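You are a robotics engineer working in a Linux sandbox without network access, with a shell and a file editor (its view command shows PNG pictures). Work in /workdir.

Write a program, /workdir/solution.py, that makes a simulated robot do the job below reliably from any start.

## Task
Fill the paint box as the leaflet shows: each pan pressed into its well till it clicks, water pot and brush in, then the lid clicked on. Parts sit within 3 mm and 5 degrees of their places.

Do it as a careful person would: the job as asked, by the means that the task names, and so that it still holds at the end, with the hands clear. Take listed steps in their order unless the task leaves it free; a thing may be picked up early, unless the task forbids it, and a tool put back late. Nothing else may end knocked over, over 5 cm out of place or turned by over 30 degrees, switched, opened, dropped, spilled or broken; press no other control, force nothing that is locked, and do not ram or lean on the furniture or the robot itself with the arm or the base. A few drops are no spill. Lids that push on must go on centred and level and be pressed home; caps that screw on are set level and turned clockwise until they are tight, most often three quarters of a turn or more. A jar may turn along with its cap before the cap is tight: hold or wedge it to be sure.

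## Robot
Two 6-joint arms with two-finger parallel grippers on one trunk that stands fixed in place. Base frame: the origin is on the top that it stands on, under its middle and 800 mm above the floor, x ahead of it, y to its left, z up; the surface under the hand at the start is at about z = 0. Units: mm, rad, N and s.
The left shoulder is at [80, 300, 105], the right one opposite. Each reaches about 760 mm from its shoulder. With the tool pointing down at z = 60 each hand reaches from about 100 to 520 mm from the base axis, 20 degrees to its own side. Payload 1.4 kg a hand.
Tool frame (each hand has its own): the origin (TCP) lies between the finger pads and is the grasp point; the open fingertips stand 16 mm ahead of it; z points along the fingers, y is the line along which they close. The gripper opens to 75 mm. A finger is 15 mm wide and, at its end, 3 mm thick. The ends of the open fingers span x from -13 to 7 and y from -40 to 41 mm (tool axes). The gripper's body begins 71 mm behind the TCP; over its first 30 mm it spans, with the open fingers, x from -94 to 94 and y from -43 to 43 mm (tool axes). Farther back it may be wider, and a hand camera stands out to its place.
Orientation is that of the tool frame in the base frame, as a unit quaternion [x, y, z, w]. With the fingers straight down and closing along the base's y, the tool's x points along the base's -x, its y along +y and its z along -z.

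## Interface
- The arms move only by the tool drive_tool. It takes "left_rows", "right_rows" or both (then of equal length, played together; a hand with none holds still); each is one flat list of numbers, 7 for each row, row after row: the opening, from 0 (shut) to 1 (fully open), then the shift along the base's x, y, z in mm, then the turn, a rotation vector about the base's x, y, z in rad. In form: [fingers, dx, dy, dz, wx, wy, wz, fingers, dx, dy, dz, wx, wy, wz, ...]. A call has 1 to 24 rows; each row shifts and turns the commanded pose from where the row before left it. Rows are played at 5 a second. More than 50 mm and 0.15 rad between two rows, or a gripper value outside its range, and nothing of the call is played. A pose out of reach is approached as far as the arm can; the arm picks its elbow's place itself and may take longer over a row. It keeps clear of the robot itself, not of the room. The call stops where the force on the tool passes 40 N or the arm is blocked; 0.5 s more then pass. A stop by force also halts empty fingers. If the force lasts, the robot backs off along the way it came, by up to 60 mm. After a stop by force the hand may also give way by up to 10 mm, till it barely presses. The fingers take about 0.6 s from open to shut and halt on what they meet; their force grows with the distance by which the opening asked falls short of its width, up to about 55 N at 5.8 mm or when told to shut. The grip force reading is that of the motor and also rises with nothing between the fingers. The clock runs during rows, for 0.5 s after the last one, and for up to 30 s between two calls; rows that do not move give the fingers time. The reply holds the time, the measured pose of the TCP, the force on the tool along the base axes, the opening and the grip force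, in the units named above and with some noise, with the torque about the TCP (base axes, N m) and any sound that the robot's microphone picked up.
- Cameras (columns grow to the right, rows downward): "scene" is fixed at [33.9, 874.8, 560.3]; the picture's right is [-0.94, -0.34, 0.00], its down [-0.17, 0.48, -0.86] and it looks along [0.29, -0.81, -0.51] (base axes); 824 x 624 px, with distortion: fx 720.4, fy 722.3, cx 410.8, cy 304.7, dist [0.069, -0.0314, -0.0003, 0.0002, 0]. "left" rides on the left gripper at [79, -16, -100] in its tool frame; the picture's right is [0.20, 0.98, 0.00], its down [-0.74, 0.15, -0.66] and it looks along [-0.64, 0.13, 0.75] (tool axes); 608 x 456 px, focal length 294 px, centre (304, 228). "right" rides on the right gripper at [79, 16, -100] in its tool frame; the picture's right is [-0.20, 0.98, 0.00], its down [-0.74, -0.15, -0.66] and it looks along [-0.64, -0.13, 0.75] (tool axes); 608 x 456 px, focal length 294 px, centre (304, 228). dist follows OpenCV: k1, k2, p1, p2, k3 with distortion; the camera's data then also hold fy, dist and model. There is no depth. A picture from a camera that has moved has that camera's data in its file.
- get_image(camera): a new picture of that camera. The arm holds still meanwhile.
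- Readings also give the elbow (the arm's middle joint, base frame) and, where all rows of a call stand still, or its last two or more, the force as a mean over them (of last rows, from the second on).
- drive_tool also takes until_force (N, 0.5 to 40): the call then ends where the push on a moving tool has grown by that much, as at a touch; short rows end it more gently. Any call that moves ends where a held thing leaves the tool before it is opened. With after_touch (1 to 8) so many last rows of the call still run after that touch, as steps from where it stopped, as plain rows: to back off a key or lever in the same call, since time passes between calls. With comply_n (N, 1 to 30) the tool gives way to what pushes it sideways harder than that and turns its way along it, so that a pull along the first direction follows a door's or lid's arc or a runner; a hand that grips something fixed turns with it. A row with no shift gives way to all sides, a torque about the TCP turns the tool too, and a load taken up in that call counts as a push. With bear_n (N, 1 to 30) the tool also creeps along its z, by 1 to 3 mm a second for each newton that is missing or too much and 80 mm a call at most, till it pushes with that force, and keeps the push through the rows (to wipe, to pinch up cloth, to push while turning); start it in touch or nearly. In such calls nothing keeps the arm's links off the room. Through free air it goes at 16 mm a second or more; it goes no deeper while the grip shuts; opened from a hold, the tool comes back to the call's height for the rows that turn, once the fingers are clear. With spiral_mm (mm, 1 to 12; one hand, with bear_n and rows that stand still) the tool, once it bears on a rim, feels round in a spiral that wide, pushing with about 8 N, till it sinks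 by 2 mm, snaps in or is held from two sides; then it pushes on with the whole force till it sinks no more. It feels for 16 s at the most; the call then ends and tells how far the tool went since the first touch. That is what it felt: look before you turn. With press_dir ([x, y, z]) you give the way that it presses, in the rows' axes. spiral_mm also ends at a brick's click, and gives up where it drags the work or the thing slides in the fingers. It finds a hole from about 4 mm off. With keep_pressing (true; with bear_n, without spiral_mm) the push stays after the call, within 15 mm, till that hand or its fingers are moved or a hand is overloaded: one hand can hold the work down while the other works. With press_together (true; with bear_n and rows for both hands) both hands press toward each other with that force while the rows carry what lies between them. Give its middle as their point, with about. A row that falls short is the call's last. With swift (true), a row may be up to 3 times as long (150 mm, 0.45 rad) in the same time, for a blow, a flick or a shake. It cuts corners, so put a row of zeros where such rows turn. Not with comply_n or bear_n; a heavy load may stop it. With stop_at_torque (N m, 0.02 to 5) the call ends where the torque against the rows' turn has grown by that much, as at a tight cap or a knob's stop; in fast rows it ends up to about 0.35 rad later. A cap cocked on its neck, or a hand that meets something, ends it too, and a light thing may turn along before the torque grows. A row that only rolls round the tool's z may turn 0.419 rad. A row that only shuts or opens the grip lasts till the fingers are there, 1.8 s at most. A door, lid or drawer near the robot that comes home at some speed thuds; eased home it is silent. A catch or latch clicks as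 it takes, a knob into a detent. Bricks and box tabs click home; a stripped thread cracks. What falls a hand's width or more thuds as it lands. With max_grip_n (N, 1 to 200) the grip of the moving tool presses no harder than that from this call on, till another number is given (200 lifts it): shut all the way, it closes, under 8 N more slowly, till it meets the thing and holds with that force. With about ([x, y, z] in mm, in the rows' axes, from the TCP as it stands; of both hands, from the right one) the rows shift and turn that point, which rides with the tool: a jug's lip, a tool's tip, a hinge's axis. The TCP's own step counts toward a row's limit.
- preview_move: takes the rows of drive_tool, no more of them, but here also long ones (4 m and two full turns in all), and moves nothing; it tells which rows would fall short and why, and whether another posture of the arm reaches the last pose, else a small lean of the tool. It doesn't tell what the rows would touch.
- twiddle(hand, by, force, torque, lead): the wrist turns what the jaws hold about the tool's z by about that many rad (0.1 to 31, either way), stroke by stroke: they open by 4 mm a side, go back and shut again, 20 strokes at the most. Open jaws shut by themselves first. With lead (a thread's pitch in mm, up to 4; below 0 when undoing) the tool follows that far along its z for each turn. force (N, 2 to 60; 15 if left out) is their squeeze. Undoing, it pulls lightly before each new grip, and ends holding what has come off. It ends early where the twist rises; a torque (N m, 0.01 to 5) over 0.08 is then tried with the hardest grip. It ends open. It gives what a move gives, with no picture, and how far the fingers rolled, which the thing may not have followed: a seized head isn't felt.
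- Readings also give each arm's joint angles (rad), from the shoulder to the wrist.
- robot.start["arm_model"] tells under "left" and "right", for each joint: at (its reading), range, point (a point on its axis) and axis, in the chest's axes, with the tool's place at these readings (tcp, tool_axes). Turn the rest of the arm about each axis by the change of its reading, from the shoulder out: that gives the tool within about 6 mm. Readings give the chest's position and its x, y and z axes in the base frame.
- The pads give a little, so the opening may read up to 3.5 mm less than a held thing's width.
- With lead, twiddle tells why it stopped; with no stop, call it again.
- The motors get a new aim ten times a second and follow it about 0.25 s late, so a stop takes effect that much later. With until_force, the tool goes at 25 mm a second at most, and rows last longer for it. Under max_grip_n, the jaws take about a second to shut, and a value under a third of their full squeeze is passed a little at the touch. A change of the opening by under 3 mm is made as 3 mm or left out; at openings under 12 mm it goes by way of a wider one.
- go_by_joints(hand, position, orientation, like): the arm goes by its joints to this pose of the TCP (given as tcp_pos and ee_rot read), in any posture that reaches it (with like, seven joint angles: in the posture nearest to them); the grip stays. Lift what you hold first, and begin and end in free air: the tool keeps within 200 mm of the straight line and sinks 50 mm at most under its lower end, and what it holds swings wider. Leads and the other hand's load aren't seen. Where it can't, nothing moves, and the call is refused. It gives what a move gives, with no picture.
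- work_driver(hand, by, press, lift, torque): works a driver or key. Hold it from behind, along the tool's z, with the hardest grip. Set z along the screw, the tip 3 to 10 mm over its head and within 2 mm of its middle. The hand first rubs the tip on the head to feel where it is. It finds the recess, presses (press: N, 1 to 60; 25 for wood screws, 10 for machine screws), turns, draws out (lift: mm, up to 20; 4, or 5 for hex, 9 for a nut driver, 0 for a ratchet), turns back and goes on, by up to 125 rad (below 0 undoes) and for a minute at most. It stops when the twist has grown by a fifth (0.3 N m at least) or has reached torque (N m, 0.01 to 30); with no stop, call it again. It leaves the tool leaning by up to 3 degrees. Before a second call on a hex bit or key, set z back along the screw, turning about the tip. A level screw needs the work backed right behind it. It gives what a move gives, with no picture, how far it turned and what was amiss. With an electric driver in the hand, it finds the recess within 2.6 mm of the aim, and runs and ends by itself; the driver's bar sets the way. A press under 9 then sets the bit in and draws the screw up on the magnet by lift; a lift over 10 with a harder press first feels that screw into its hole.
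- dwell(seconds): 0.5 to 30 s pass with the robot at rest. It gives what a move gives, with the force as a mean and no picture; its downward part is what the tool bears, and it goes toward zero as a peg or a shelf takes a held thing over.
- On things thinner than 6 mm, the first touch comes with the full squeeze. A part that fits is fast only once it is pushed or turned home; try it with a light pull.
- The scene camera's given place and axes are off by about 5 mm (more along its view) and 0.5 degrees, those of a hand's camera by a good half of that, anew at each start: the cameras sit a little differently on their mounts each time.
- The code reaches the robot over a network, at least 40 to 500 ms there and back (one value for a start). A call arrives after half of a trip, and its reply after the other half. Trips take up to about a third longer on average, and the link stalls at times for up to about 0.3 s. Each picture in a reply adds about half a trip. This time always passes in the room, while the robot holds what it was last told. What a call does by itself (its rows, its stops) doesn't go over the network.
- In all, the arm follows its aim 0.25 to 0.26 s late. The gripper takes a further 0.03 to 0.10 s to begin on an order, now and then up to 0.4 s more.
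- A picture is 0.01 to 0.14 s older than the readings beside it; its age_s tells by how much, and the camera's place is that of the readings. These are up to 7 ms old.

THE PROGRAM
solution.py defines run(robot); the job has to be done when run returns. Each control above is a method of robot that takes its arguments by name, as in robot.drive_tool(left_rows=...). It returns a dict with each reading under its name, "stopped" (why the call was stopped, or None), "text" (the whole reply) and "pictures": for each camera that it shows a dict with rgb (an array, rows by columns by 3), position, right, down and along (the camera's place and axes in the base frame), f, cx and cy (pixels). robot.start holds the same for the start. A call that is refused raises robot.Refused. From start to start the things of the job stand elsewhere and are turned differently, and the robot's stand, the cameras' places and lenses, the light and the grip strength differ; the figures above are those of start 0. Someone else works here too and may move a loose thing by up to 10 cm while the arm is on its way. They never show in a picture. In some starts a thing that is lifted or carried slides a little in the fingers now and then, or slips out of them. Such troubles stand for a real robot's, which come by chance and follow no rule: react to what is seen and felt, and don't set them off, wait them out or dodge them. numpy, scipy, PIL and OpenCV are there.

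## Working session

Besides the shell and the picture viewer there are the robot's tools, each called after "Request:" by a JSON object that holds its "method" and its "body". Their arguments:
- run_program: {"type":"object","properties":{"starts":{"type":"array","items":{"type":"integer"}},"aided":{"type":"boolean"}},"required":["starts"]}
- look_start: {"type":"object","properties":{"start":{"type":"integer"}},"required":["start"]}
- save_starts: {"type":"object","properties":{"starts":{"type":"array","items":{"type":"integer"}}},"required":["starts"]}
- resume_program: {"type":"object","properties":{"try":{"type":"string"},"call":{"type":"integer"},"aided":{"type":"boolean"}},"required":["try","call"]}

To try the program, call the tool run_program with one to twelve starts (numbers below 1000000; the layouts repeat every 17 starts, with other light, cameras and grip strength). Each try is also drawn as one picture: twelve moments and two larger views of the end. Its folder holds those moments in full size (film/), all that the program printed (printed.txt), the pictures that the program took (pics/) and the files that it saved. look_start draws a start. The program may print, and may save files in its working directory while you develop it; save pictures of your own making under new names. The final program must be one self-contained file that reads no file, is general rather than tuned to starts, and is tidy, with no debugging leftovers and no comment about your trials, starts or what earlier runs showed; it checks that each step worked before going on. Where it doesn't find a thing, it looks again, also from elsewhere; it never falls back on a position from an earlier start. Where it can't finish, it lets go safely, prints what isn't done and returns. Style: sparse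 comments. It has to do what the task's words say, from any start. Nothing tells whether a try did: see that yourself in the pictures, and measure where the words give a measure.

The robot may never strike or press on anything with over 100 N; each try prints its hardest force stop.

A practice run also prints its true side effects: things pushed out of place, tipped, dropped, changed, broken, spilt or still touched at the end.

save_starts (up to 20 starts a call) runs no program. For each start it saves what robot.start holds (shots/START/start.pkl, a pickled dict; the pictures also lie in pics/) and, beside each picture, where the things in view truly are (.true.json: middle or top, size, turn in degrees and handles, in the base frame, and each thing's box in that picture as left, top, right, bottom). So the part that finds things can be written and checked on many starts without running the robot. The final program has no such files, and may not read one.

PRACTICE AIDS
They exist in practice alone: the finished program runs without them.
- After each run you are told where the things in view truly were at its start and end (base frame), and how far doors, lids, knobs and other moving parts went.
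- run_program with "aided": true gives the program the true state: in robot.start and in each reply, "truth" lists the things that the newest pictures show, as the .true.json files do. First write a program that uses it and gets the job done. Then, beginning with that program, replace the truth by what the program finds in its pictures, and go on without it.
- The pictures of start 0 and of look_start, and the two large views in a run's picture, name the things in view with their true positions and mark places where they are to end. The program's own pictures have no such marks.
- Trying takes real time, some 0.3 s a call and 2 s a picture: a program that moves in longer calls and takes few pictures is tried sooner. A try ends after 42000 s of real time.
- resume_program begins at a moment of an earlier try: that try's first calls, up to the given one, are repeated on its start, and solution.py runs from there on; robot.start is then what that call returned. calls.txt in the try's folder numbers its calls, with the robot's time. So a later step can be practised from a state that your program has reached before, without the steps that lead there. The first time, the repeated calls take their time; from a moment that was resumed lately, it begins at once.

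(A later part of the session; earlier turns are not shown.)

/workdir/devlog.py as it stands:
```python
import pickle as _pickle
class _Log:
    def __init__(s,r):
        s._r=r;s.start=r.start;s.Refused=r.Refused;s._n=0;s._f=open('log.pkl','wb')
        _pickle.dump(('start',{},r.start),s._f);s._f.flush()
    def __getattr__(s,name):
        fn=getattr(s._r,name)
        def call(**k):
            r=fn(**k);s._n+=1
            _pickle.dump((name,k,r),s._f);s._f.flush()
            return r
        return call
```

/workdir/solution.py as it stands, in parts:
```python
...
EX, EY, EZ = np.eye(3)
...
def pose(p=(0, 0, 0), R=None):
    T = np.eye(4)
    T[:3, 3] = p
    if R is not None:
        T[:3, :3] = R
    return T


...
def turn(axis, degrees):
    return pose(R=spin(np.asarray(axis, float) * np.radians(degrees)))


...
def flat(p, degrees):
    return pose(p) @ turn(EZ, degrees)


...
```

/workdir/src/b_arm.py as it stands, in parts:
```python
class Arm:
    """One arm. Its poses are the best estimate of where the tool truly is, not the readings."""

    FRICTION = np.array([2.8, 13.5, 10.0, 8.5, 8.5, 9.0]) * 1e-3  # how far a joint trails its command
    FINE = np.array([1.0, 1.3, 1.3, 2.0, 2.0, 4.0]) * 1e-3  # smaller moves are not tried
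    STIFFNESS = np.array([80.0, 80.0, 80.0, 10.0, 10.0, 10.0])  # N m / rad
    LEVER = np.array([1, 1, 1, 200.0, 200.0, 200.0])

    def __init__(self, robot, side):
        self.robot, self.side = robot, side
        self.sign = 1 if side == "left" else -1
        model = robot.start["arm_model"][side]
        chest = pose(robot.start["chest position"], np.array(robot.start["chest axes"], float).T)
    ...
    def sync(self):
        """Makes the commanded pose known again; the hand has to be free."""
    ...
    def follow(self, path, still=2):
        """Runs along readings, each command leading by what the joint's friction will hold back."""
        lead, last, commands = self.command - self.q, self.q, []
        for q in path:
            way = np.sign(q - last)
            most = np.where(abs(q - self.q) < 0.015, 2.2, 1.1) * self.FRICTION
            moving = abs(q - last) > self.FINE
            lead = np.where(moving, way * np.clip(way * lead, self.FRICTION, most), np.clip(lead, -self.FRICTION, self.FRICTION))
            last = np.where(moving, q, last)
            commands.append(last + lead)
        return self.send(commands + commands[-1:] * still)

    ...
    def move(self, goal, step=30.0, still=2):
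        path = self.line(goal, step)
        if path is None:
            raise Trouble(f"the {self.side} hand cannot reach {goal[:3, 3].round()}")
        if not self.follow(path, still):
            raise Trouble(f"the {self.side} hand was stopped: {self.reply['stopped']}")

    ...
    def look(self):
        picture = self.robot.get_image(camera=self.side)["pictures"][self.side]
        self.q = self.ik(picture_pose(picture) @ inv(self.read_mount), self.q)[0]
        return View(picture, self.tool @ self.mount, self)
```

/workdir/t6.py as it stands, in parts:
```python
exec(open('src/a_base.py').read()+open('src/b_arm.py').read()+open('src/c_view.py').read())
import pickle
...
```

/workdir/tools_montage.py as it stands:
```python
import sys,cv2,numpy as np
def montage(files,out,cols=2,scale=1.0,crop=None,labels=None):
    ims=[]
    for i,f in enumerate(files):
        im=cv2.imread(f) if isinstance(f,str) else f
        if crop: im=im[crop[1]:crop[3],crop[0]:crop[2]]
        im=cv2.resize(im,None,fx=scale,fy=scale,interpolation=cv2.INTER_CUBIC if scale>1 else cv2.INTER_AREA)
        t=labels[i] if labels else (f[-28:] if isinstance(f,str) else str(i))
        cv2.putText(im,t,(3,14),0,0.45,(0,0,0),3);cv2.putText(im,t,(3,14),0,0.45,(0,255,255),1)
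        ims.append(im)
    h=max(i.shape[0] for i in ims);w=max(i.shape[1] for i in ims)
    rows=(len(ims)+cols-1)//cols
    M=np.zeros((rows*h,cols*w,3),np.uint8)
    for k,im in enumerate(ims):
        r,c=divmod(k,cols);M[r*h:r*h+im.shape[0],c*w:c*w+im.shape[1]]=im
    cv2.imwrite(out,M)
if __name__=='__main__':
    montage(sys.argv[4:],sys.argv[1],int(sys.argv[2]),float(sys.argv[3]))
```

Request:
{"method": "run_program", "body": {"starts": [4,24], "aided": true}}

```text
start 4: the program ran to its end; ended at 158 s after 135 calls; force stops 0; side effects: none; picture: runs/008_start4/film.png
truly, at the start (base frame, mm): little water pot middle [215.0, 228.0, 23.0], turned 83.0 degrees; short mop brush middle [410.0, 50.0, 23.0], turned 54.0 degrees; yellow paint pan middle [344.0, 289.0, 17.0], turned -26.0 degrees; orange paint pan middle [294.0, 199.0, 17.0], turned 159.0 degrees; red paint pan middle [409.0, 388.0, 8.0], turned 122.0 degrees; pink paint pan middle [342.0, 410.0, 8.0], turned -4.0 degrees; purple paint pan middle [210.0, 339.0, 17.0], turned 42.0 degrees; blue paint pan middle [391.0, 278.0, 17.0], turned -157.0 degrees; green paint pan middle [348.0, 206.0, 17.0], turned -42.0 degrees; brown paint pan middle [471.0, 431.0, 8.0], turned -130.0 degrees; paint box lid middle [317.0, -191.0, 37.0], turned 131.0 degrees; paint dish middle [550.0, -340.0, 11.0], turned 90.0 degrees; paint dish middle [560.0, -245.0, 11.0], turned 90.0 degrees; paint box leaflet middle [625.0, 247.0, 133.0], turned -88.0 degrees; blunt pencil middle [364.0, -490.0, 3.0], turned 95.0 degrees; paint dish middle [550.0, -150.0, 11.0], turned 90.0 degrees
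truly, at the end (base frame, mm): little water pot middle [215.0, 228.0, 23.0], turned 83.0 degrees; short mop brush middle [410.0, 50.0, 23.0], turned 54.0 degrees; yellow paint pan middle [344.0, 289.0, 17.0], turned -26.0 degrees; orange paint pan middle [294.0, 199.0, 17.0], turned 159.0 degrees; red paint pan middle [495.0, 372.0, 8.0], turned 120.0 degrees; pink paint pan middle [342.0, 410.0, 8.0], turned -4.0 degrees; purple paint pan middle [210.0, 339.0, 17.0], turned 42.0 degrees; blue paint pan middle [391.0, 278.0, 17.0], turned -157.0 degrees; green paint pan middle [348.0, 206.0, 17.0], turned -42.0 degrees; brown paint pan middle [471.0, 431.0, 8.0], turned -130.0 degrees; paint box lid middle [317.0, -191.0, 37.0], turned 131.0 degrees; paint dish middle [550.0, -340.0, 11.0], turned 90.0 degrees; paint dish middle [560.0, -245.0, 11.0], turned 90.0 degrees; paint box leaflet middle [625.0, 247.0, 133.0], turned -88.0 degrees; blunt pencil middle [364.0, -490.0, 3.0], turned 95.0 degrees; paint dish middle [550.0, -150.0, 11.0], turned 90.0 degrees
7 0.6]
2 0 start [-13.1  -0.1 -82.2  83.6  -9.9 -15.4] err [-4.7  1.1 -5.3  3.9 -4.5 -0.7] later [-4.6  1.5 -5.2  3.3 -4.5 -0.6] [1.1 0.3 0.7]
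2 1 start [-13.3  -7.9 -59.3  61.3 -10.5 -15.6] err [-4.7 -3.2 -1.9  3.4  1.  -0. ] later [-4.7 -4.8  1.1 -0.7  0.3 -0. ] [1.5 1.1 1.5]
2 2 start [-19.6  -6.6 -60.6  60.2 -16.7 -17.4] err [-6.1 -6.7  4.3 -4.  -3.2  0.5] later [-3.5 -3.3  5.2 -4.7 -0.7  0.5] [ 0.9  0.8 -0.1]
4 0 start [-18.1 -12.7 -45.3  52.1 -10.5 -20.4] err [ -7.3 -10.4  14.6 -10.7  -3.2  -3.3] later [-5.7 -4.4 10.1 -6.7 -1.7 -3.6] [ 1.1  1.9 -0.8]
4 1 start [-15.  -13.2 -51.6  61.6  -9.7 -17.3] err [-5.6 -7.9  0.9  4.9 -3.5  0.9] later [-5.6 -7.8  1.3  4.5 -3.5  0.9] [0.5 1.8 2.8]
4 2 start [-15.3 -10.9 -55.7  62.5 -11.4 -13.1] err [-7.8 -3.9 -2.4  3.3 -5.2 -1.3] later [-5.9 -2.5 -4.1  4.6 -3.5 -1.9] [1.4 1.1 2. ]
8 0 start [-15.2  -8.3 -56.8  60.9 -11.4 -14.9] err [-5.6 -6.7  2.5 -3.  -0.5 -1.6] later [-5.6 -7.3  3.9 -3.8 -0.5 -1.6] [1.8 1.2 1.7]
8 1 start [-16.1  -5.3 -65.9  67.1 -11.4 -15.9] err [-3.8 -5.2  9.9 -7.5 -0.7  0.9] later [-2.9 -4.3  9.7 -7.2  1.   1.1] [ 0.6  1.2 -0.8]
8 2 start [-22.2 -13.4 -57.6  63.1 -18.5 -20. ] err [-6.1 -6.7 -2.3  2.3 -7.7 -2.1] later [-7.4 -6.   0.9  0.2 -8.7 -3.4] [1.2 1.  2.1]
2 0 start [-13.1 -16.7 -52.5  65.5 -12.1 -17.4] err [-6.9 -4.3  0.5 -0.1 -6.  -5.1] later [-6.8 -3.9  0.2 -0.2 -6.  -5.1] [-0.   1.7  1.3]
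2 1 start [-21.7 -11.6 -47.1  59.2 -18.  -24. ] err [ -5.  -10.5   7.5  -3.   -4.1  -3.3] later [ -3.9 -10.1   7.3  -3.1  -2.1  -2.2] [-0.9  1.1  1.8]
2 2 start [-20.8 -20.7 -44.3  61.5 -18.1 -23.1] err [-1.7 -3.7  6.8  0.9 -2.   0. ] later [-1.7 -4.1  7.8  0.3 -2.   2. ] [-2.  -0.  -0.2]
4 0 start [-12.9 -13.4 -46.2  57.7 -10.  -13.2] err [-6.1 -5.3 -1.3  2.6 -6.  -2.4] later [-5.9 -3.7 -3.   4.7 -6.  -2.2] [-0.3  1.2  2.1]
4 1 start [-16.7 -10.3 -52.2  56.8 -16.1 -16.9] err [-4.2 -2.6 -2.2 -1.2 -2.   3.5] later [-4.2 -2.5 -1.9 -1.5 -2.   3.5] [0.9 1.1 1.2]
4 2 start [-17.5 -15.1 -48.8  58.3 -16.1 -15.7] err [-3.6 -5.3  0.7  0.6 -4.  -1.9] later [-3.6 -5.3  1.   0.3 -4.  -1.9] [-0.2  0.7  1.6]
8 0 start [-18.9  -9.4 -44.   51.9 -16.  -21.2] err [-3.4 -6.2  0.4  1.8 -0.   2.3] later [-3.6 -4.2 -1.9  4.1 -0.   4.1] [-0.4  1.1  2. ]
8 1 start [-19.8  -8.6 -56.3  55.2 -14.3 -20. ] err [-6.7 -5.9  0.1 -2.2 -0.1 -1. ] later [-4.2 -6.7  1.4 -2.6 -0.1  1.5] [0.4 1.5 1.9]
8 2 start [-26.  -16.3 -47.6  56.6 -18.2 -26.3] err [-5.1 -5.5 -1.6 -0.8 -0.1  2.6] later [-5.1 -5.5 -1.  -1.5 -0.1  2.6] [0.7 1.8 2. ]

start 24: the program ran to its end; ended at 195 s after 135 calls; force stops 0; side effects: none; picture: runs/008_start24/film.png
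truly, at the start (base frame, mm): little water pot middle [219.0, 105.0, 23.0], turned 89.0 degrees; short mop brush middle [410.0, -50.0, 23.0], turned 59.0 degrees; yellow paint pan middle [471.0, 265.0, 8.0], turned -120.0 degrees; orange paint pan middle [274.0, 112.0, 17.0], turned 140.0 degrees; red paint pan middle [386.0, 159.0, 17.0], turned -114.0 degrees; pink paint pan middle [326.0, 104.0, 17.0], turned 36.0 degrees; purple paint pan middle [209.0, 207.0, 17.0], turned 33.0 degrees; blue paint pan middle [374.0, 214.0, 17.0], turned 1.0 degrees; green paint pan middle [348.0, 317.0, 8.0], turned -29.0 degrees; brown paint pan middle [420.0, 103.0, 17.0], turned -90.0 degrees; paint box lid middle [369.0, -307.0, 37.0], turned -28.0 degrees; paint dish middle [550.0, -250.0, 11.0], turned 90.0 degrees; paint dish middle [560.0, -345.0, 11.0], turned 90.0 degrees; paint dish middle [550.0, -440.0, 11.0], turned 90.0 degrees; dish of linseed oil middle [540.0, -130.0, 11.0], turned 90.0 degrees; paint box leaflet middle [608.0, 150.0, 133.0], turned -89.0 degrees
truly, at the end (base frame, mm): little water pot middle [219.0, 105.0, 23.0], turned 89.0 degrees; short mop brush middle [410.0, -50.0, 23.0], turned 59.0 degrees; yellow paint pan middle [471.0, 265.0, 8.0], turned -120.0 degrees; orange paint pan middle [274.0, 112.0, 17.0], turned 140.0 degrees; red paint pan middle [386.0, 159.0, 17.0], turned -114.0 degrees; pink paint pan middle [326.0, 104.0, 17.0], turned 36.0 degrees; purple paint pan middle [209.0, 207.0, 17.0], turned 33.0 degrees; blue paint pan middle [374.0, 214.0, 17.0], turned 1.0 degrees; green paint pan middle [348.0, 317.0, 8.0], turned -29.0 degrees; brown paint pan middle [420.0, 103.0, 17.0], turned -90.0 degrees; paint box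 lid middle [369.0, -307.0, 37.0], turned -28.0 degrees; paint dish middle [550.0, -250.0, 11.0], turned 90.0 degrees; hair dryer switch middle [518.0, 512.0, 51.0], turned to -12.0 degrees (shut -12.0, open 12.0); paint dish middle [560.0, -345.0, 11.0], turned 90.0 degrees; hair dryer middle [533.0, 468.0, 36.0], turned -90.0 degrees; paint dish middle [550.0, -440.0, 11.0], turned 90.0 degrees
truly, parts that move: hair dryer switch turns from -12 (shut) to 12 (open) degrees: -12 at the start, -12 to -12 on the way, -12 at the end
0 start [-10.1  -8.3 -74.4  75.1  -9.5 -14.3] err [-1.8 -2.6 -6.7  5.6 -2.5  0.4] later [-1.6 -2.2 -6.9  5.4 -2.5  0.5] [ 0.5 -0.3  2.5]
2 1 start [-12.4  -6.2 -59.5  60.5 -13.2 -14.7] err [-4.4 -5.8  0.3  1.1  0.3 -0.4] later [-4.  -3.2 -3.2  4.6  1.   0. ] [1.2 1.2 2. ]
2 2 start [-17.7  -6.3 -58.9  59.  -19.4 -20. ] err [ -6.7   1.9 -11.8   7.2  -0.7  -4.6] later [ -6.6   2.2 -12.    7.   -0.7  -4.4] [2.8 0.7 2. ]
4 0 start [-15.3  -8.6 -42.9  48.2 -14.2 -17.6] err [-6.6 -7.1 -2.6  3.3 -3.2 -4.5] later [-6.5 -7.4 -1.4  2.3 -3.2 -4.3] [1.7 1.3 3.1]
4 1 start [-16.9  -8.7 -58.5  61.9 -17.7 -21. ] err [-2.9 -7.9  8.5 -1.4  2.7  1.1] later [-2.2 -9.  10.8 -4.2  3.7  1.8] [0.2 1.9 0.8]
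4 2 start [-20.  -11.1 -61.3  65.4 -16.7 -22.2] err [ -8.4 -10.8   5.8  -1.7  -7.7  -6.2] later [ -8.1 -10.    5.4  -2.   -7.7  -5.9] [1.3 1.7 2.5]
8 0 start [-14.6  -9.6 -57.7  61.4 -10.5 -10.5] err [ -4.5 -10.2  -0.2   1.4   0.5  -0.5] later [-4.8 -8.6 -2.1  3.4 -0.5 -0.7] [1.4 1.1 3.7]
8 1 start [-18.5  -9.  -68.9  64.6 -15.5 -16.2] err [-5.6 -6.  -5.6  7.8 -2.5 -3.5] later [-5.8 -4.4 -7.1  9.4 -3.5 -3.7] [1.2 1.4 3.5]
8 2 start [-14.9  -6.5 -72.9  73.4 -14.9 -19.1] err [-6.4 -6.2  6.3 -3.8 -2.5  0.2] later [-6.4 -6.2  6.7 -4.2 -2.5  0.2] [1.3 1.6 0.7]
2 0 start [-17.3 -14.  -67.2  77.6 -16.1 -19.5] err [-10.5  -5.9  -1.5   1.5  -6.1  -4.8] later [-10.5  -5.8  -0.9   0.7  -6.1  -4.8] [0.  3.  2.2]
2 1 start [-16.   -9.5 -53.7  57.6 -16.1 -18.2] err [-5.9 -8.8  8.5 -7.7 -2.1  3.8] later [-5.6 -8.7  9.2 -8.5 -2.   4.1] [-0.2  1.5  0.7]
2 2 start [-21.  -12.5 -47.9  52.9 -18.2 -19.2] err [-6.4 -2.4 -8.9  5.3 -2.1 -0.7] later [-6.3 -1.5 -9.5  5.  -2.1 -0.6] [1.2 2.1 2.7]
4 0 start [-17.8 -13.3 -42.1  51.8 -16.1 -18. ] err [-8.  -2.2 -7.7  5.9 -4.  -2.3] later [-7.8 -2.5 -6.3  4.9 -4.  -2.1] [0.4 2.3 2.4]
4 1 start [-22.   -5.9 -58.8  59.2 -18.2 -22.2] err [-8.8 -6.5  2.6 -2.  -4.1 -5. ] later [-5.9 -7.   3.7 -2.7 -0.1 -4.2] [-0.3  2.3  1.5]
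4 2 start [-23.7  -9.5 -55.1  57.3 -20.2 -23.9] err [-6.7 -3.  -6.7  3.8 -2.1 -1. ] later [-5.1 -3.4 -5.8  3.2  2.   0.6] [0.7 2.2 2.5]
8 0 start [-14.7  -6.1 -55.9  58.3 -12.1 -14.9] err [-6.6 -3.8 -5.1  3.  -0.   3.1] later [-6.3 -3.8 -4.7  2.6 -0.   3.4] [0.6 2.2 2.4]
8 1 start [-12.8  -8.5 -53.9  60.7 -14.  -13. ] err [-8.8 -7.1  0.7 -1.6 -2.1 -3.1] later [-7.7 -5.5 -1.   0.5 -0.1 -2. ] [0.1 2.9 2.1]
8 2 start [-18.7  -8.3 -58.8  59.5 -16.2 -18.9] err [-6.3 -6.6 -2.   2.7 -2.   3.4] later [-6.1 -7.1 -1.   2.1 -2.   3.6] [-0.1  1.7  2.7]
```

```bash
cd /workdir && head -52 runs/008_start4/printed.txt; sed -n 2,26p runs/008_start24/printed.txt
```

```text
ramps
1 1 [ 1.3  1.2  7.3 -1.4  1.3  1.3] [-1.5 16.7  7.5 -8.6 11.8 10.3]
1 2 [ 0.9  2.1  7.8 -2.8  1.3  0.9] [-0.2 17.8  9.1 -5.3 13.8 12.7]
1 3 [ 2.7  2.3 13.  -3.2  7.8  2.7] [-0.9 19.7  5.8 -2.9  9.3 12.9]
1 4 [ 2.1  6.4 11.9 -0.9  9.9  8.1] [ 0.7 17.6  8.9 -3.1  9.2  9.5]
1 5 [ 3.   7.8 11.6 -0.3  9.1  6.9] [ 0.8 18.1 11.2 -1.8 12.  12.7]
1 6 [ 3.  13.2 13.3 -0.9  8.5  8.9] [ 1.8 14.7 11.6  0.9 14.6 12.7]
1 7 [ 5.9 13.7 18.2 -0.6 16.7 14. ] [-0.1 16.2  8.6  2.5  8.4  9.6]
1 8 [ 4.7 16.8 22.1  0.6 15.3 14.8] [ 2.1 15.1  6.8  3.3 11.8 10.8]
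1 9 [ 4.9 20.6 22.3  1.9 17.4 15.1] [ 2.8 13.4  8.5  4.  11.7 12.5]
1 10 [ 3.4 20.  27.2  1.3 15.8 13.5] [ 5.4 15.9  5.7  6.6 15.3 16.1]
1 11 [ 6.6 19.8 31.1  0.9 22.8 23.2] [ 3.2 18.1  3.8  9.1 10.3  8.4]
1 12 [ 6.2 21.7 30.5  2.3 23.8 26.8] [ 4.6 18.3  6.4  9.6 11.4  6.8]
1 13 [ 6.8 29.6 31.7  4.7 25.1 25.6] [ 5.  12.3  7.2  9.2 12.  10. ]
1 14 [ 6.4 28.2 37.7  2.  24.4 25.2] [ 6.4 15.8  3.1 14.  14.8 12.4]
1 15 [ 6.7 29.8 37.   4.5 31.4 33.7] [ 7.1 16.1  5.9 13.4  9.7  5.9]
1 16 [ 6.1 32.7 37.4 11.9 30.9 33.2] [ 8.6 15.2  7.5  8.1 12.2  8.4]
1 17 [ 8.4 31.2 40.8 10.9 32.6 33.6] [ 7.4 18.7  6.1 11.1 12.5 10. ]
1 18 [12.7 35.  42.5 16.1 36.2 38.1] [ 4.1 16.9  6.4  7.9 10.9  7.5]
1 19 [15.9 37.2 43.2 17.7 40.6 39.4] [ 1.8 16.7  7.7  8.2  8.5  8.2]
1 20 [14.8 36.6 47.9 17.2 39.  38.3] [ 4.  19.4  5.  10.7 12.1 11.3]
1 21 [14.8 42.4 47.6 20.7 39.1 42.4] [ 4.9 15.6  7.2  9.2 14.   9.2]
1 22 [14.9 46.3 46.7 23.  41.  42.7] [ 5.9 13.6 10.2  8.9 14.1 10.9]
1 23 [15.4 45.2 55.2 21.8 44.7 43.6] [ 6.4 16.7  3.6 12.2 12.4 12. ]
1 24 [15.9 45.8 54.8 24.4 45.4 48.1] [ 6.9 18.2  6.1 11.5 13.7  9.5]
-1 1 [ 2.2 -0.6  2.3 -0.8  1.6  0.3] [ 3.7 16.8  1.7 10.3 10.1  7.2]
-1 2 [ 3.1  2.  -0.2  5.3  0.8  1.3] [ 1.8 12.1  2.2  2.2  8.9  4.2]
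-1 3 [ 2.9  2.3 -0.6  5.4  0.8  1.1] [1.  9.8 0.6 0.1 6.9 2.4]
-1 4 [3.4 1.3 0.7 3.4 1.6 1.7] [-0.5  8.9 -2.6  0.1  4.1 -0.1]
-1 5 [ 1.9  1.   0.8  2.7 -0.1  2. ] [ 0.   7.1 -4.7 -1.2  3.9 -2.4]
-1 6 [ 0.1  1.   0.4  3.1 -0.   2.2] [ 0.8  5.2 -6.4 -3.6  1.7 -4.6]
-1 7 [ 0.5  1.1  0.1  2.5 -1.8  0.5] [-0.6  3.1 -8.1 -4.9  1.5 -4.9]
-1 8 [ 0.6  1.6 -0.5  2.6 -1.8  0.5] [-1.7  0.6 -9.4 -7.1 -0.5 -7. ]
-1 9 [-0.4  1.9 -1.5  3.1 -1.6 -0.4] [ -1.7  -1.8 -10.5  -9.6  -2.6  -8. ]
-1 10 [-1.4  2.  -1.1 -0.  -2.5 -1.5] [ -1.7  -3.8 -12.9  -8.5  -3.8  -8.9]
-1 11 [-2.8  1.4 -0.8 -0.6 -4.  -5. ] [ -1.3  -5.2 -15.1  -9.9  -4.3  -7.4]
-1 12 [-2.8  0.4 -2.7 -4.1 -3.2 -7.1] [ -2.3  -6.3 -15.3  -8.4  -7.1  -7.4]
-1 13 [-3.4  1.8 -6.4 -4.5 -4.  -9.8] [ -2.7  -9.6 -13.5 -10.   -8.3  -6.7]
-1 14 [-3.6  1.5 -7.8 -4.6 -3.1 -9.9] [ -3.5 -11.3 -14.1 -11.9 -11.2  -8.5]
-1 15 [ -3.3   0.1  -6.8 -11.5  -4.2 -11.8] [ -4.8 -12.  -17.2  -7.  -12.1  -8.7]
-1 16 [ -3.6   0.2  -9.6 -11.4  -5.  -14.2] [ -5.5 -14.  -16.4  -9.1 -13.3  -8.3]
-1 17 [ -4.2   0.8 -14.2 -13.7  -4.4 -12.9] [ -5.9 -16.6 -13.8  -8.8 -15.9 -11.6]
-1 18 [ -5.1   0.4 -14.1 -14.2 -10.3 -20. ] [ -6.  -18.3 -15.8 -10.3 -12.   -6.5]
-1 19 [ -5.9  -1.6 -16.2 -17.3 -11.5 -19. ] [ -6.2 -18.2 -15.8  -9.2 -12.8  -9.4]
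-1 20 [ -5.6  -4.4 -17.8 -20.9 -10.  -18.8] [ -7.5 -17.4 -16.2  -7.6 -16.3 -11.7]
-1 21 [-12.1  -3.4 -26.1 -19.7 -17.9 -23.4] [ -2.  -20.4  -9.8 -10.8 -10.4  -9.1]
-1 22 [-11.3  -4.  -26.6 -20.4 -17.  -26.9] [ -3.7 -21.8 -11.3 -12.1 -13.3  -7.6]
-1 23 [-10.3  -5.9 -28.1 -23.4 -16.4 -27.8] [ -5.8 -21.9 -11.9 -11.1 -15.9  -8.7]
-1 24 [-11.7  -8.1 -29.4 -27.1 -17.5 -29.4] [ -5.4 -21.8 -12.6  -9.4 -16.8  -9.1]
approaches
2 0 start [-13.2 -10.3 -66.2  76.3 -10.8 -16.2] err [-1.7 -2.   3.2 -0.2 -2.6 -2.4] later [-1.7 -1.9  3.5 -0.6 -2.6 -2.4] [-0.6  0.6 -0.2]
2 1 start [-15.4 -19.8 -43.1  60.5 -16.3 -20.3] err [-6.7  2.6 -0.7  4.7 -5.  -5.4] later [-5.3  4.4 -2.3  6.3 -5.8 -4. ] [-0.4  1.2 -0.4]
1 1 [ 0.1  2.6  5.9 -4.   0.3 -3.8] [-1.6 14.7  9.8 -6.1  7.6 12.6]
1 2 [ 0.7  3.9  9.  -4.   0.5 -1.2] [-1.2 15.3  8.7 -4.1  9.4 12.1]
1 3 [ 0.8  5.9  9.  -3.3  1.5  4.7] [-0.3 15.4 10.8 -2.9 10.3  8.1]
1 4 [ 1.5  5.6  9.5 -2.6  3.3  5.5] [-0.1 17.7 12.3 -1.5 10.5  9.3]
1 5 [ 1.1  8.6 10.9 -4.4  4.4  5.1] [ 1.3 16.7 12.9  2.3 11.5 11.7]
1 6 [ 3.1 10.2 10.9 -2.7  7.2  7.1] [ 0.4 17.  14.9  2.5 10.6 11.7]
1 7 [ 3.7 14.7 16.3 -0.2 10.5 11.7] [ 0.8 14.5 11.5  2.   9.4  9.1]
1 8 [ 4.2 15.  17.6 -1.  12.3 12.6] [ 1.3 16.2 12.2  4.8  9.6 10.2]
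1 9 [ 2.9 15.7 24.6 -0.5 10.9 11. ] [ 3.6 17.6  7.1  6.3 12.9 13.8]
1 10 [ 3.9 14.6 26.2 -1.2 15.2 18.3] [ 3.6 20.7  7.6  9.  10.6  8.5]
1 11 [ 3.3 20.9 26.4  1.2 15.7 17.9] [ 5.1 16.4  9.3  8.6 12.2 10.9]
1 12 [ 4.5 21.9 31.1  0.9 17.5 23.1] [ 5.  17.3  6.7 10.9 12.3  7.7]
1 13 [ 4.  26.8 31.4  7.2 19.1 18.8] [ 6.5 14.4  8.4  6.6 12.8 14. ]
1 14 [ 5.2 28.2 33.9  7.8 19.2 20.1] [ 6.2 15.1  7.9  8.  14.7 14.7]
1 15 [ 5.4 29.  34.2  9.4 19.9 28.2] [ 7.  16.2  9.6  8.4 16.   8.6]
1 16 [11.  28.3 40.   8.6 28.7 32.2] [ 2.5 19.   5.8 11.2  9.2  6.6]
1 17 [10.3 34.7 41.5 14.2 29.  35.7] [ 4.1 14.5  6.3  7.7 10.8  5.2]
1 18 [11.4 32.3 45.1 11.9 31.7 34.9] [ 4.  18.9  4.6 11.9 10.2  7.9]
1 19 [11.9 37.1 45.5 18.4 32.9 35.3] [ 4.6 16.1  6.2  7.4 10.9  9.6]
1 20 [11.1 37.1 47.4 18.4 32.2 34.5] [ 6.3 18.2  6.4  9.4 13.7 12.3]
1 21 [11.7 37.6 48.2 19.7 33.1 35.2] [ 6.8 19.7  7.6 10.1 14.8 13.6]
1 22 [15.7 44.8 47.3 25.1 42.5 45.8] [ 3.8 14.4 10.5  6.8  7.4  5. ]
1 23 [14.6 44.8 48.4 27.5 40.9 44.7] [ 5.9 16.4 11.4  6.3 10.9  8.1]
1 24 [15.8 44.4 54.6 27.1 42.7 46.1] [ 5.7 18.9  7.2  8.7 11.2  8.7]
-1 1 [ 0.3  3.9 -0.2  0.7  0.1  0.4] [ 4.4 12.9  5.4  6.   9.1  6.3]
```

```bash
cd /workdir
python - <<'E'
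s=open('src/b_arm.py').read()
s=s.replace("[2.8, 13.5, 10.0, 8.5, 8.5, 9.0]","[5.0, 16.5, 11.0, 9.5, 10.5, 9.5]").replace("[1.0, 1.3, 1.3, 2.0, 2.0, 4.0]","[2.0, 2.5, 2.5, 2.5, 2.5, 4.0]")
s=s.replace("2.2, 1.1) * self.FRICTION","1.8, 1.0) * self.FRICTION")
open('src/b_arm.py','w').write(s)
E
cat > exp6.py <<'E'
DOWN=pose(R=np.diag([-1.,1,-1]))
def run(robot):
    np.set_printoptions(precision=1,suppress=True,linewidth=200)
    robot=_Log(robot);st=robot.start
    arms=[Arm(robot,'left'),Arm(robot,'right')];a=arms[0];a.sync()
    P=lambda n:np.array([t for t in st['truth'] if t['name'].startswith(n)][0]['centre'],float)
    def see(p,yaw,pitch=0):
        try:a.move(pose(p)@turn(EY,-pitch)@turn(EZ,yaw)@DOWN,still=3);a.look()
        except Trouble as e:print(e)
    c=P('little')
    for yaw in(0,-70):
        for h in (75,40):see(c+[0,0,h],yaw)
    a.move(flat((300,300,110),0)@DOWN)
    a=arms[1];a.sync();c=P('paint box lid')
    for yaw in(0,45,90):
        for h in(85,55):see(c+[0,0,h],yaw)
    for d,yaw in(((-70,0,65),0),((0,-80,65),80),((-60,-60,65),40)):see(c+d,yaw)
    see(c+[60,0,150],0,30)
    c=P('short')
    for yaw in(0,90):
        for h in (70,35):see(c+[-20,-40,h],yaw,15)
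    see(c+[-125,-60,75],70,5)
    a.move(flat((300,-300,110),0)@DOWN);robot.get_image(camera='scene')
E
cat src/[a-d]*.py devlog.py exp6.py > solution.py; python -m py_compile solution.py
```

```text
(no output)
```

Request:
{"method": "run_program", "body": {"starts": [7,2], "aided": true}}

```text
start 7: the program ran to its end; ended at 66 s after 43 calls; force stops 0; side effects: none; picture: runs/009_start7/film.png
truly, at the start (base frame, mm): little water pot middle [219.0, 105.0, 23.0], turned 89.0 degrees; short mop brush middle [410.0, -50.0, 23.0], turned 59.0 degrees; yellow paint pan middle [471.0, 265.0, 8.0], turned -120.0 degrees; orange paint pan middle [274.0, 112.0, 17.0], turned 140.0 degrees; red paint pan middle [386.0, 159.0, 17.0], turned -114.0 degrees; pink paint pan middle [326.0, 104.0, 17.0], turned 36.0 degrees; purple paint pan middle [209.0, 207.0, 17.0], turned 33.0 degrees; blue paint pan middle [374.0, 214.0, 17.0], turned 1.0 degrees; green paint pan middle [348.0, 317.0, 8.0], turned -29.0 degrees; brown paint pan middle [420.0, 103.0, 17.0], turned -90.0 degrees; paint box lid middle [369.0, -307.0, 37.0], turned -28.0 degrees; paint dish middle [550.0, -250.0, 11.0], turned 90.0 degrees; paint dish middle [560.0, -345.0, 11.0], turned 90.0 degrees; paint dish middle [550.0, -440.0, 11.0], turned 90.0 degrees; dish of linseed oil middle [540.0, -130.0, 11.0], turned 90.0 degrees; paint box leaflet middle [608.0, 150.0, 133.0], turned -89.0 degrees
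truly, at the end (base frame, mm): little water pot middle [219.0, 105.0, 23.0], turned 89.0 degrees; short mop brush middle [410.0, -50.0, 23.0], turned 59.0 degrees; yellow paint pan middle [471.0, 265.0, 8.0], turned -120.0 degrees; orange paint pan middle [274.0, 112.0, 17.0], turned 140.0 degrees; red paint pan middle [386.0, 159.0, 17.0], turned -114.0 degrees; pink paint pan middle [326.0, 104.0, 17.0], turned 36.0 degrees; purple paint pan middle [209.0, 207.0, 17.0], turned 33.0 degrees; blue paint pan middle [374.0, 214.0, 17.0], turned 1.0 degrees; green paint pan middle [348.0, 317.0, 8.0], turned -29.0 degrees; brown paint pan middle [420.0, 103.0, 17.0], turned -90.0 degrees; paint box lid middle [369.0, -307.0, 37.0], turned -28.0 degrees; porcelain paint box middle [285.0, -50.0, 19.0], turned -90.0 degrees; paint box board middle [335.0, -50.0, 11.0], turned -90.0 degrees; paint dish middle [550.0, -250.0, 11.0], turned 90.0 degrees; paint dish middle [560.0, -345.0, 11.0], turned 90.0 degrees; paint dish middle [550.0, -440.0, 11.0], turned 90.0 degrees

start 2: the program ran to its end; ended at 63 s after 43 calls; force stops 0; side effects: none; picture: runs/009_start2/film.png
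truly, at the start (base frame, mm): little water pot middle [238.0, 165.0, 23.0], turned 74.0 degrees; short mop brush middle [360.0, 0.0, 23.0], turned 57.0 degrees; yellow paint pan middle [319.0, 262.0, 17.0], turned -32.0 degrees; orange paint pan middle [213.0, 285.0, 17.0], turned -25.0 degrees; red paint pan middle [331.0, 198.0, 17.0], turned 28.0 degrees; pink paint pan middle [417.0, 355.0, 8.0], turned 91.0 degrees; purple paint pan middle [224.0, 227.0, 17.0], turned 82.0 degrees; blue paint pan middle [294.0, 373.0, 8.0], turned -53.0 degrees; green paint pan middle [365.0, 287.0, 17.0], turned 2.0 degrees; brown paint pan middle [422.0, 242.0, 15.0], turned 84.0 degrees; paint box lid middle [276.0, -283.0, 37.0], turned 166.0 degrees; paint dish middle [510.0, -295.0, 11.0], turned 90.0 degrees; paint dish middle [500.0, -200.0, 11.0], turned 90.0 degrees; paint dish middle [500.0, -390.0, 11.0], turned 90.0 degrees; paint box leaflet middle [566.0, 198.0, 133.0], turned -88.0 degrees; gesso tub middle [610.0, -360.0, 30.0], turned -90.0 degrees
truly, at the end (base frame, mm): little water pot middle [238.0, 165.0, 23.0], turned 74.0 degrees; short mop brush middle [360.0, 0.0, 23.0], turned 57.0 degrees; yellow paint pan middle [319.0, 262.0, 17.0], turned -32.0 degrees; orange paint pan middle [213.0, 285.0, 17.0], turned -25.0 degrees; red paint pan middle [331.0, 198.0, 17.0], turned 28.0 degrees; pink paint pan middle [417.0, 355.0, 8.0], turned 91.0 degrees; purple paint pan middle [224.0, 227.0, 17.0], turned 82.0 degrees; blue paint pan middle [294.0, 373.0, 8.0], turned -53.0 degrees; green paint pan middle [365.0, 287.0, 17.0], turned 2.0 degrees; brown paint pan middle [422.0, 242.0, 15.0], turned 84.0 degrees; paint box lid middle [276.0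, -283.0, 37.0], turned 166.0 degrees; paint dish middle [510.0, -295.0, 11.0], turned 90.0 degrees; paint dish middle [500.0, -390.0, 11.0], turned 90.0 degrees; paint dish middle [500.0, -200.0, 11.0], turned 90.0 degrees; blunt pencil middle [314.0, -540.0, 3.0], turned 95.0 degrees; paint box leaflet middle [566.0, 198.0, 133.0], turned -88.0 degrees
truly, parts that move: hair dryer switch turns from -12 (shut) to 12 (open) degrees: -12 at the start, -12 to -12 on the way, -12 at the end
```

```bash
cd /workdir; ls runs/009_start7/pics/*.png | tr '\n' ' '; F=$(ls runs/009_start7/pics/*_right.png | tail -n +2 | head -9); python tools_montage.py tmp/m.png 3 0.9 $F
```

```text
runs/009_start7/pics/000_left.png runs/009_start7/pics/000_right.png runs/009_start7/pics/000_scene.png runs/009_start7/pics/003_left.png runs/009_start7/pics/006_left.png runs/009_start7/pics/008_left.png runs/009_start7/pics/011_left.png runs/009_start7/pics/016_right.png runs/009_start7/pics/018_right.png runs/009_start7/pics/021_right.png runs/009_start7/pics/023_right.png runs/009_start7/pics/026_right.png runs/009_start7/pics/028_right.png runs/009_start7/pics/031_right.png runs/009_start7/pics/033_right.png runs/009_start7/pics/036_right.png runs/009_start7/pics/038_right.png runs/009_start7/pics/041_right.png runs/009_start7/pics/043_right.png runs/009_start7/pics/046_right.png runs/009_start7/pics/048_right.png runs/009_start7/pics/050_right.png runs/009_start7/pics/053_scene.png 
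```

View /workdir/tmp/m.png

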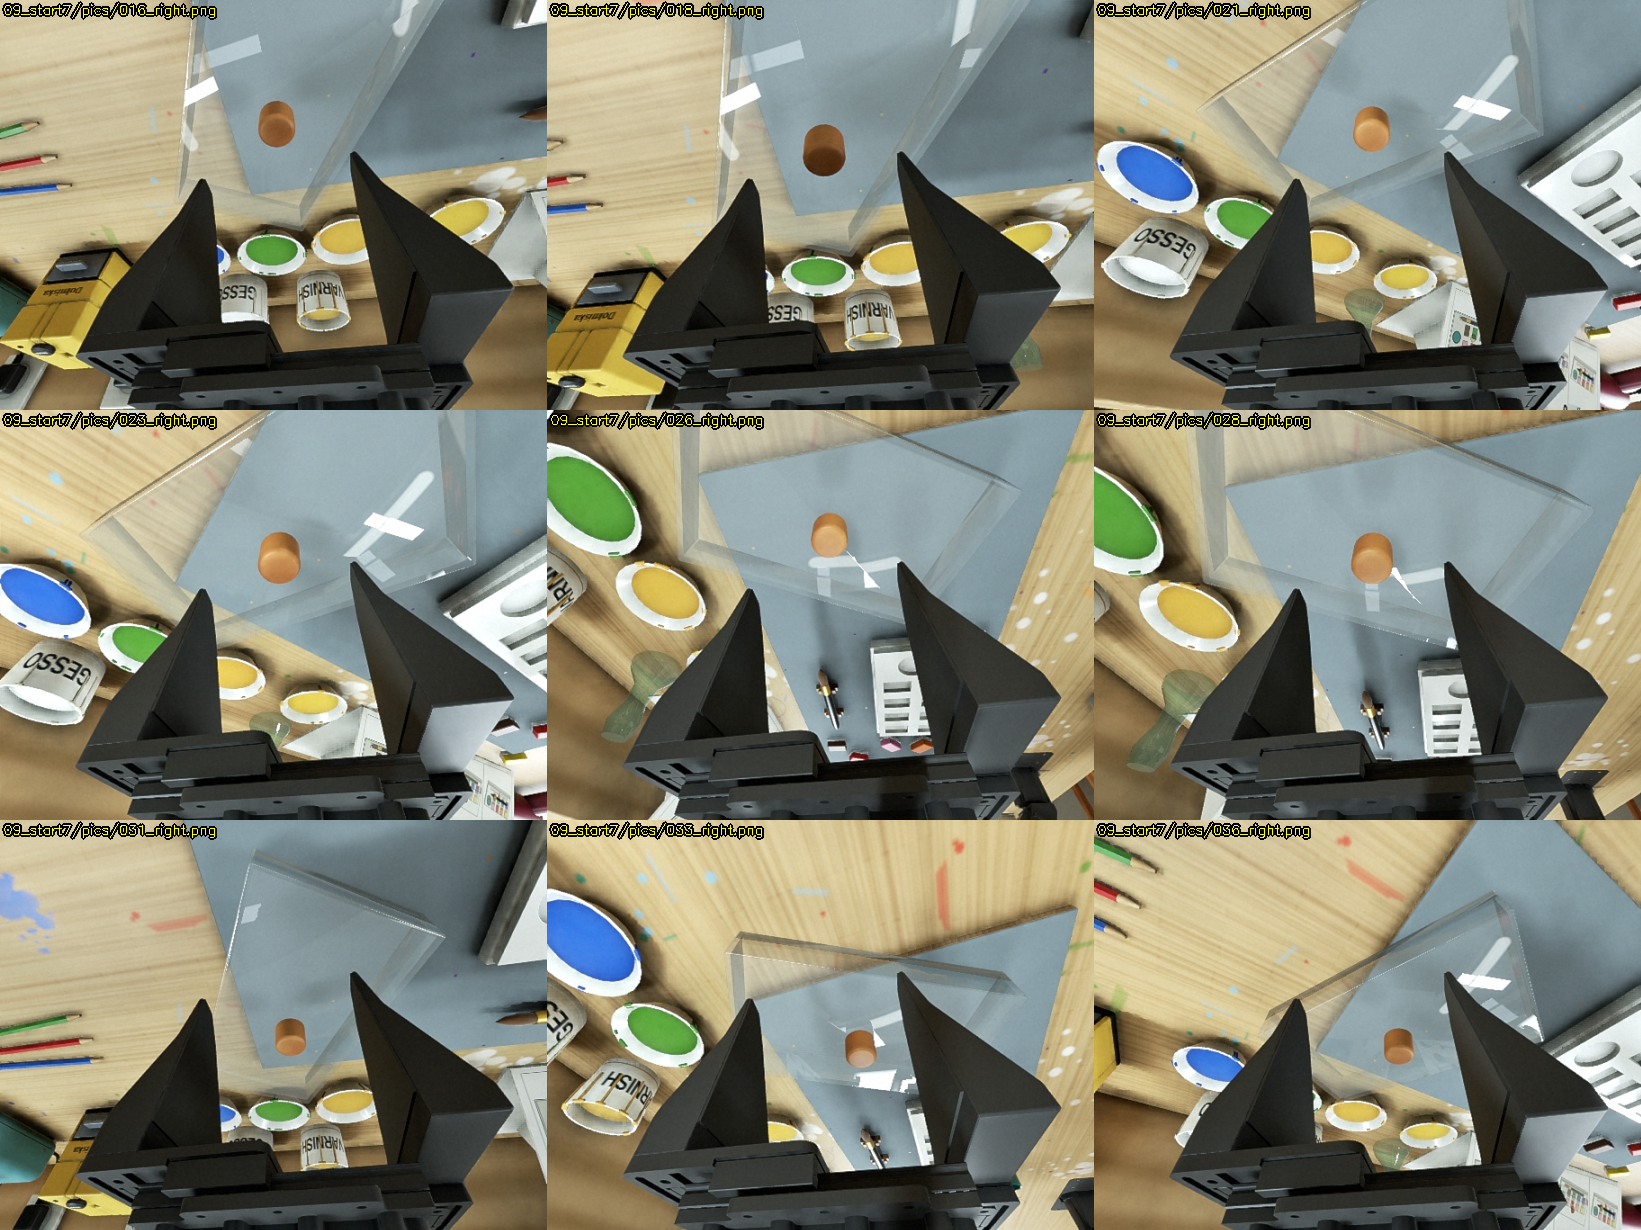

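```bash
cd /workdir && P=runs/009_start7/pics; python tools_montage.py tmp/m.png 3 0.85 $P/003_left.png $P/006_left.png $P/011_left.png $P/043_right.png $P/048_right.png $P/050_right.png; python - <<'E'
import cv2,numpy as np
from tools_montage import montage
o=[]
for f,b in(('runs/009_start7/pics/031_right.png',(200,10,520,320)),('runs/009_start2/pics/033_right.png',(150,60,570,370))):
    im=cv2.imread(f)[b[1]:b[3],b[0]:b[2]].astype(float);o.append(np.clip((im-140)*2.2+128,0,255).astype(np.uint8))
montage(o,'tmp/m2.png',2,1.9)
E
```

```text
(no output)
```

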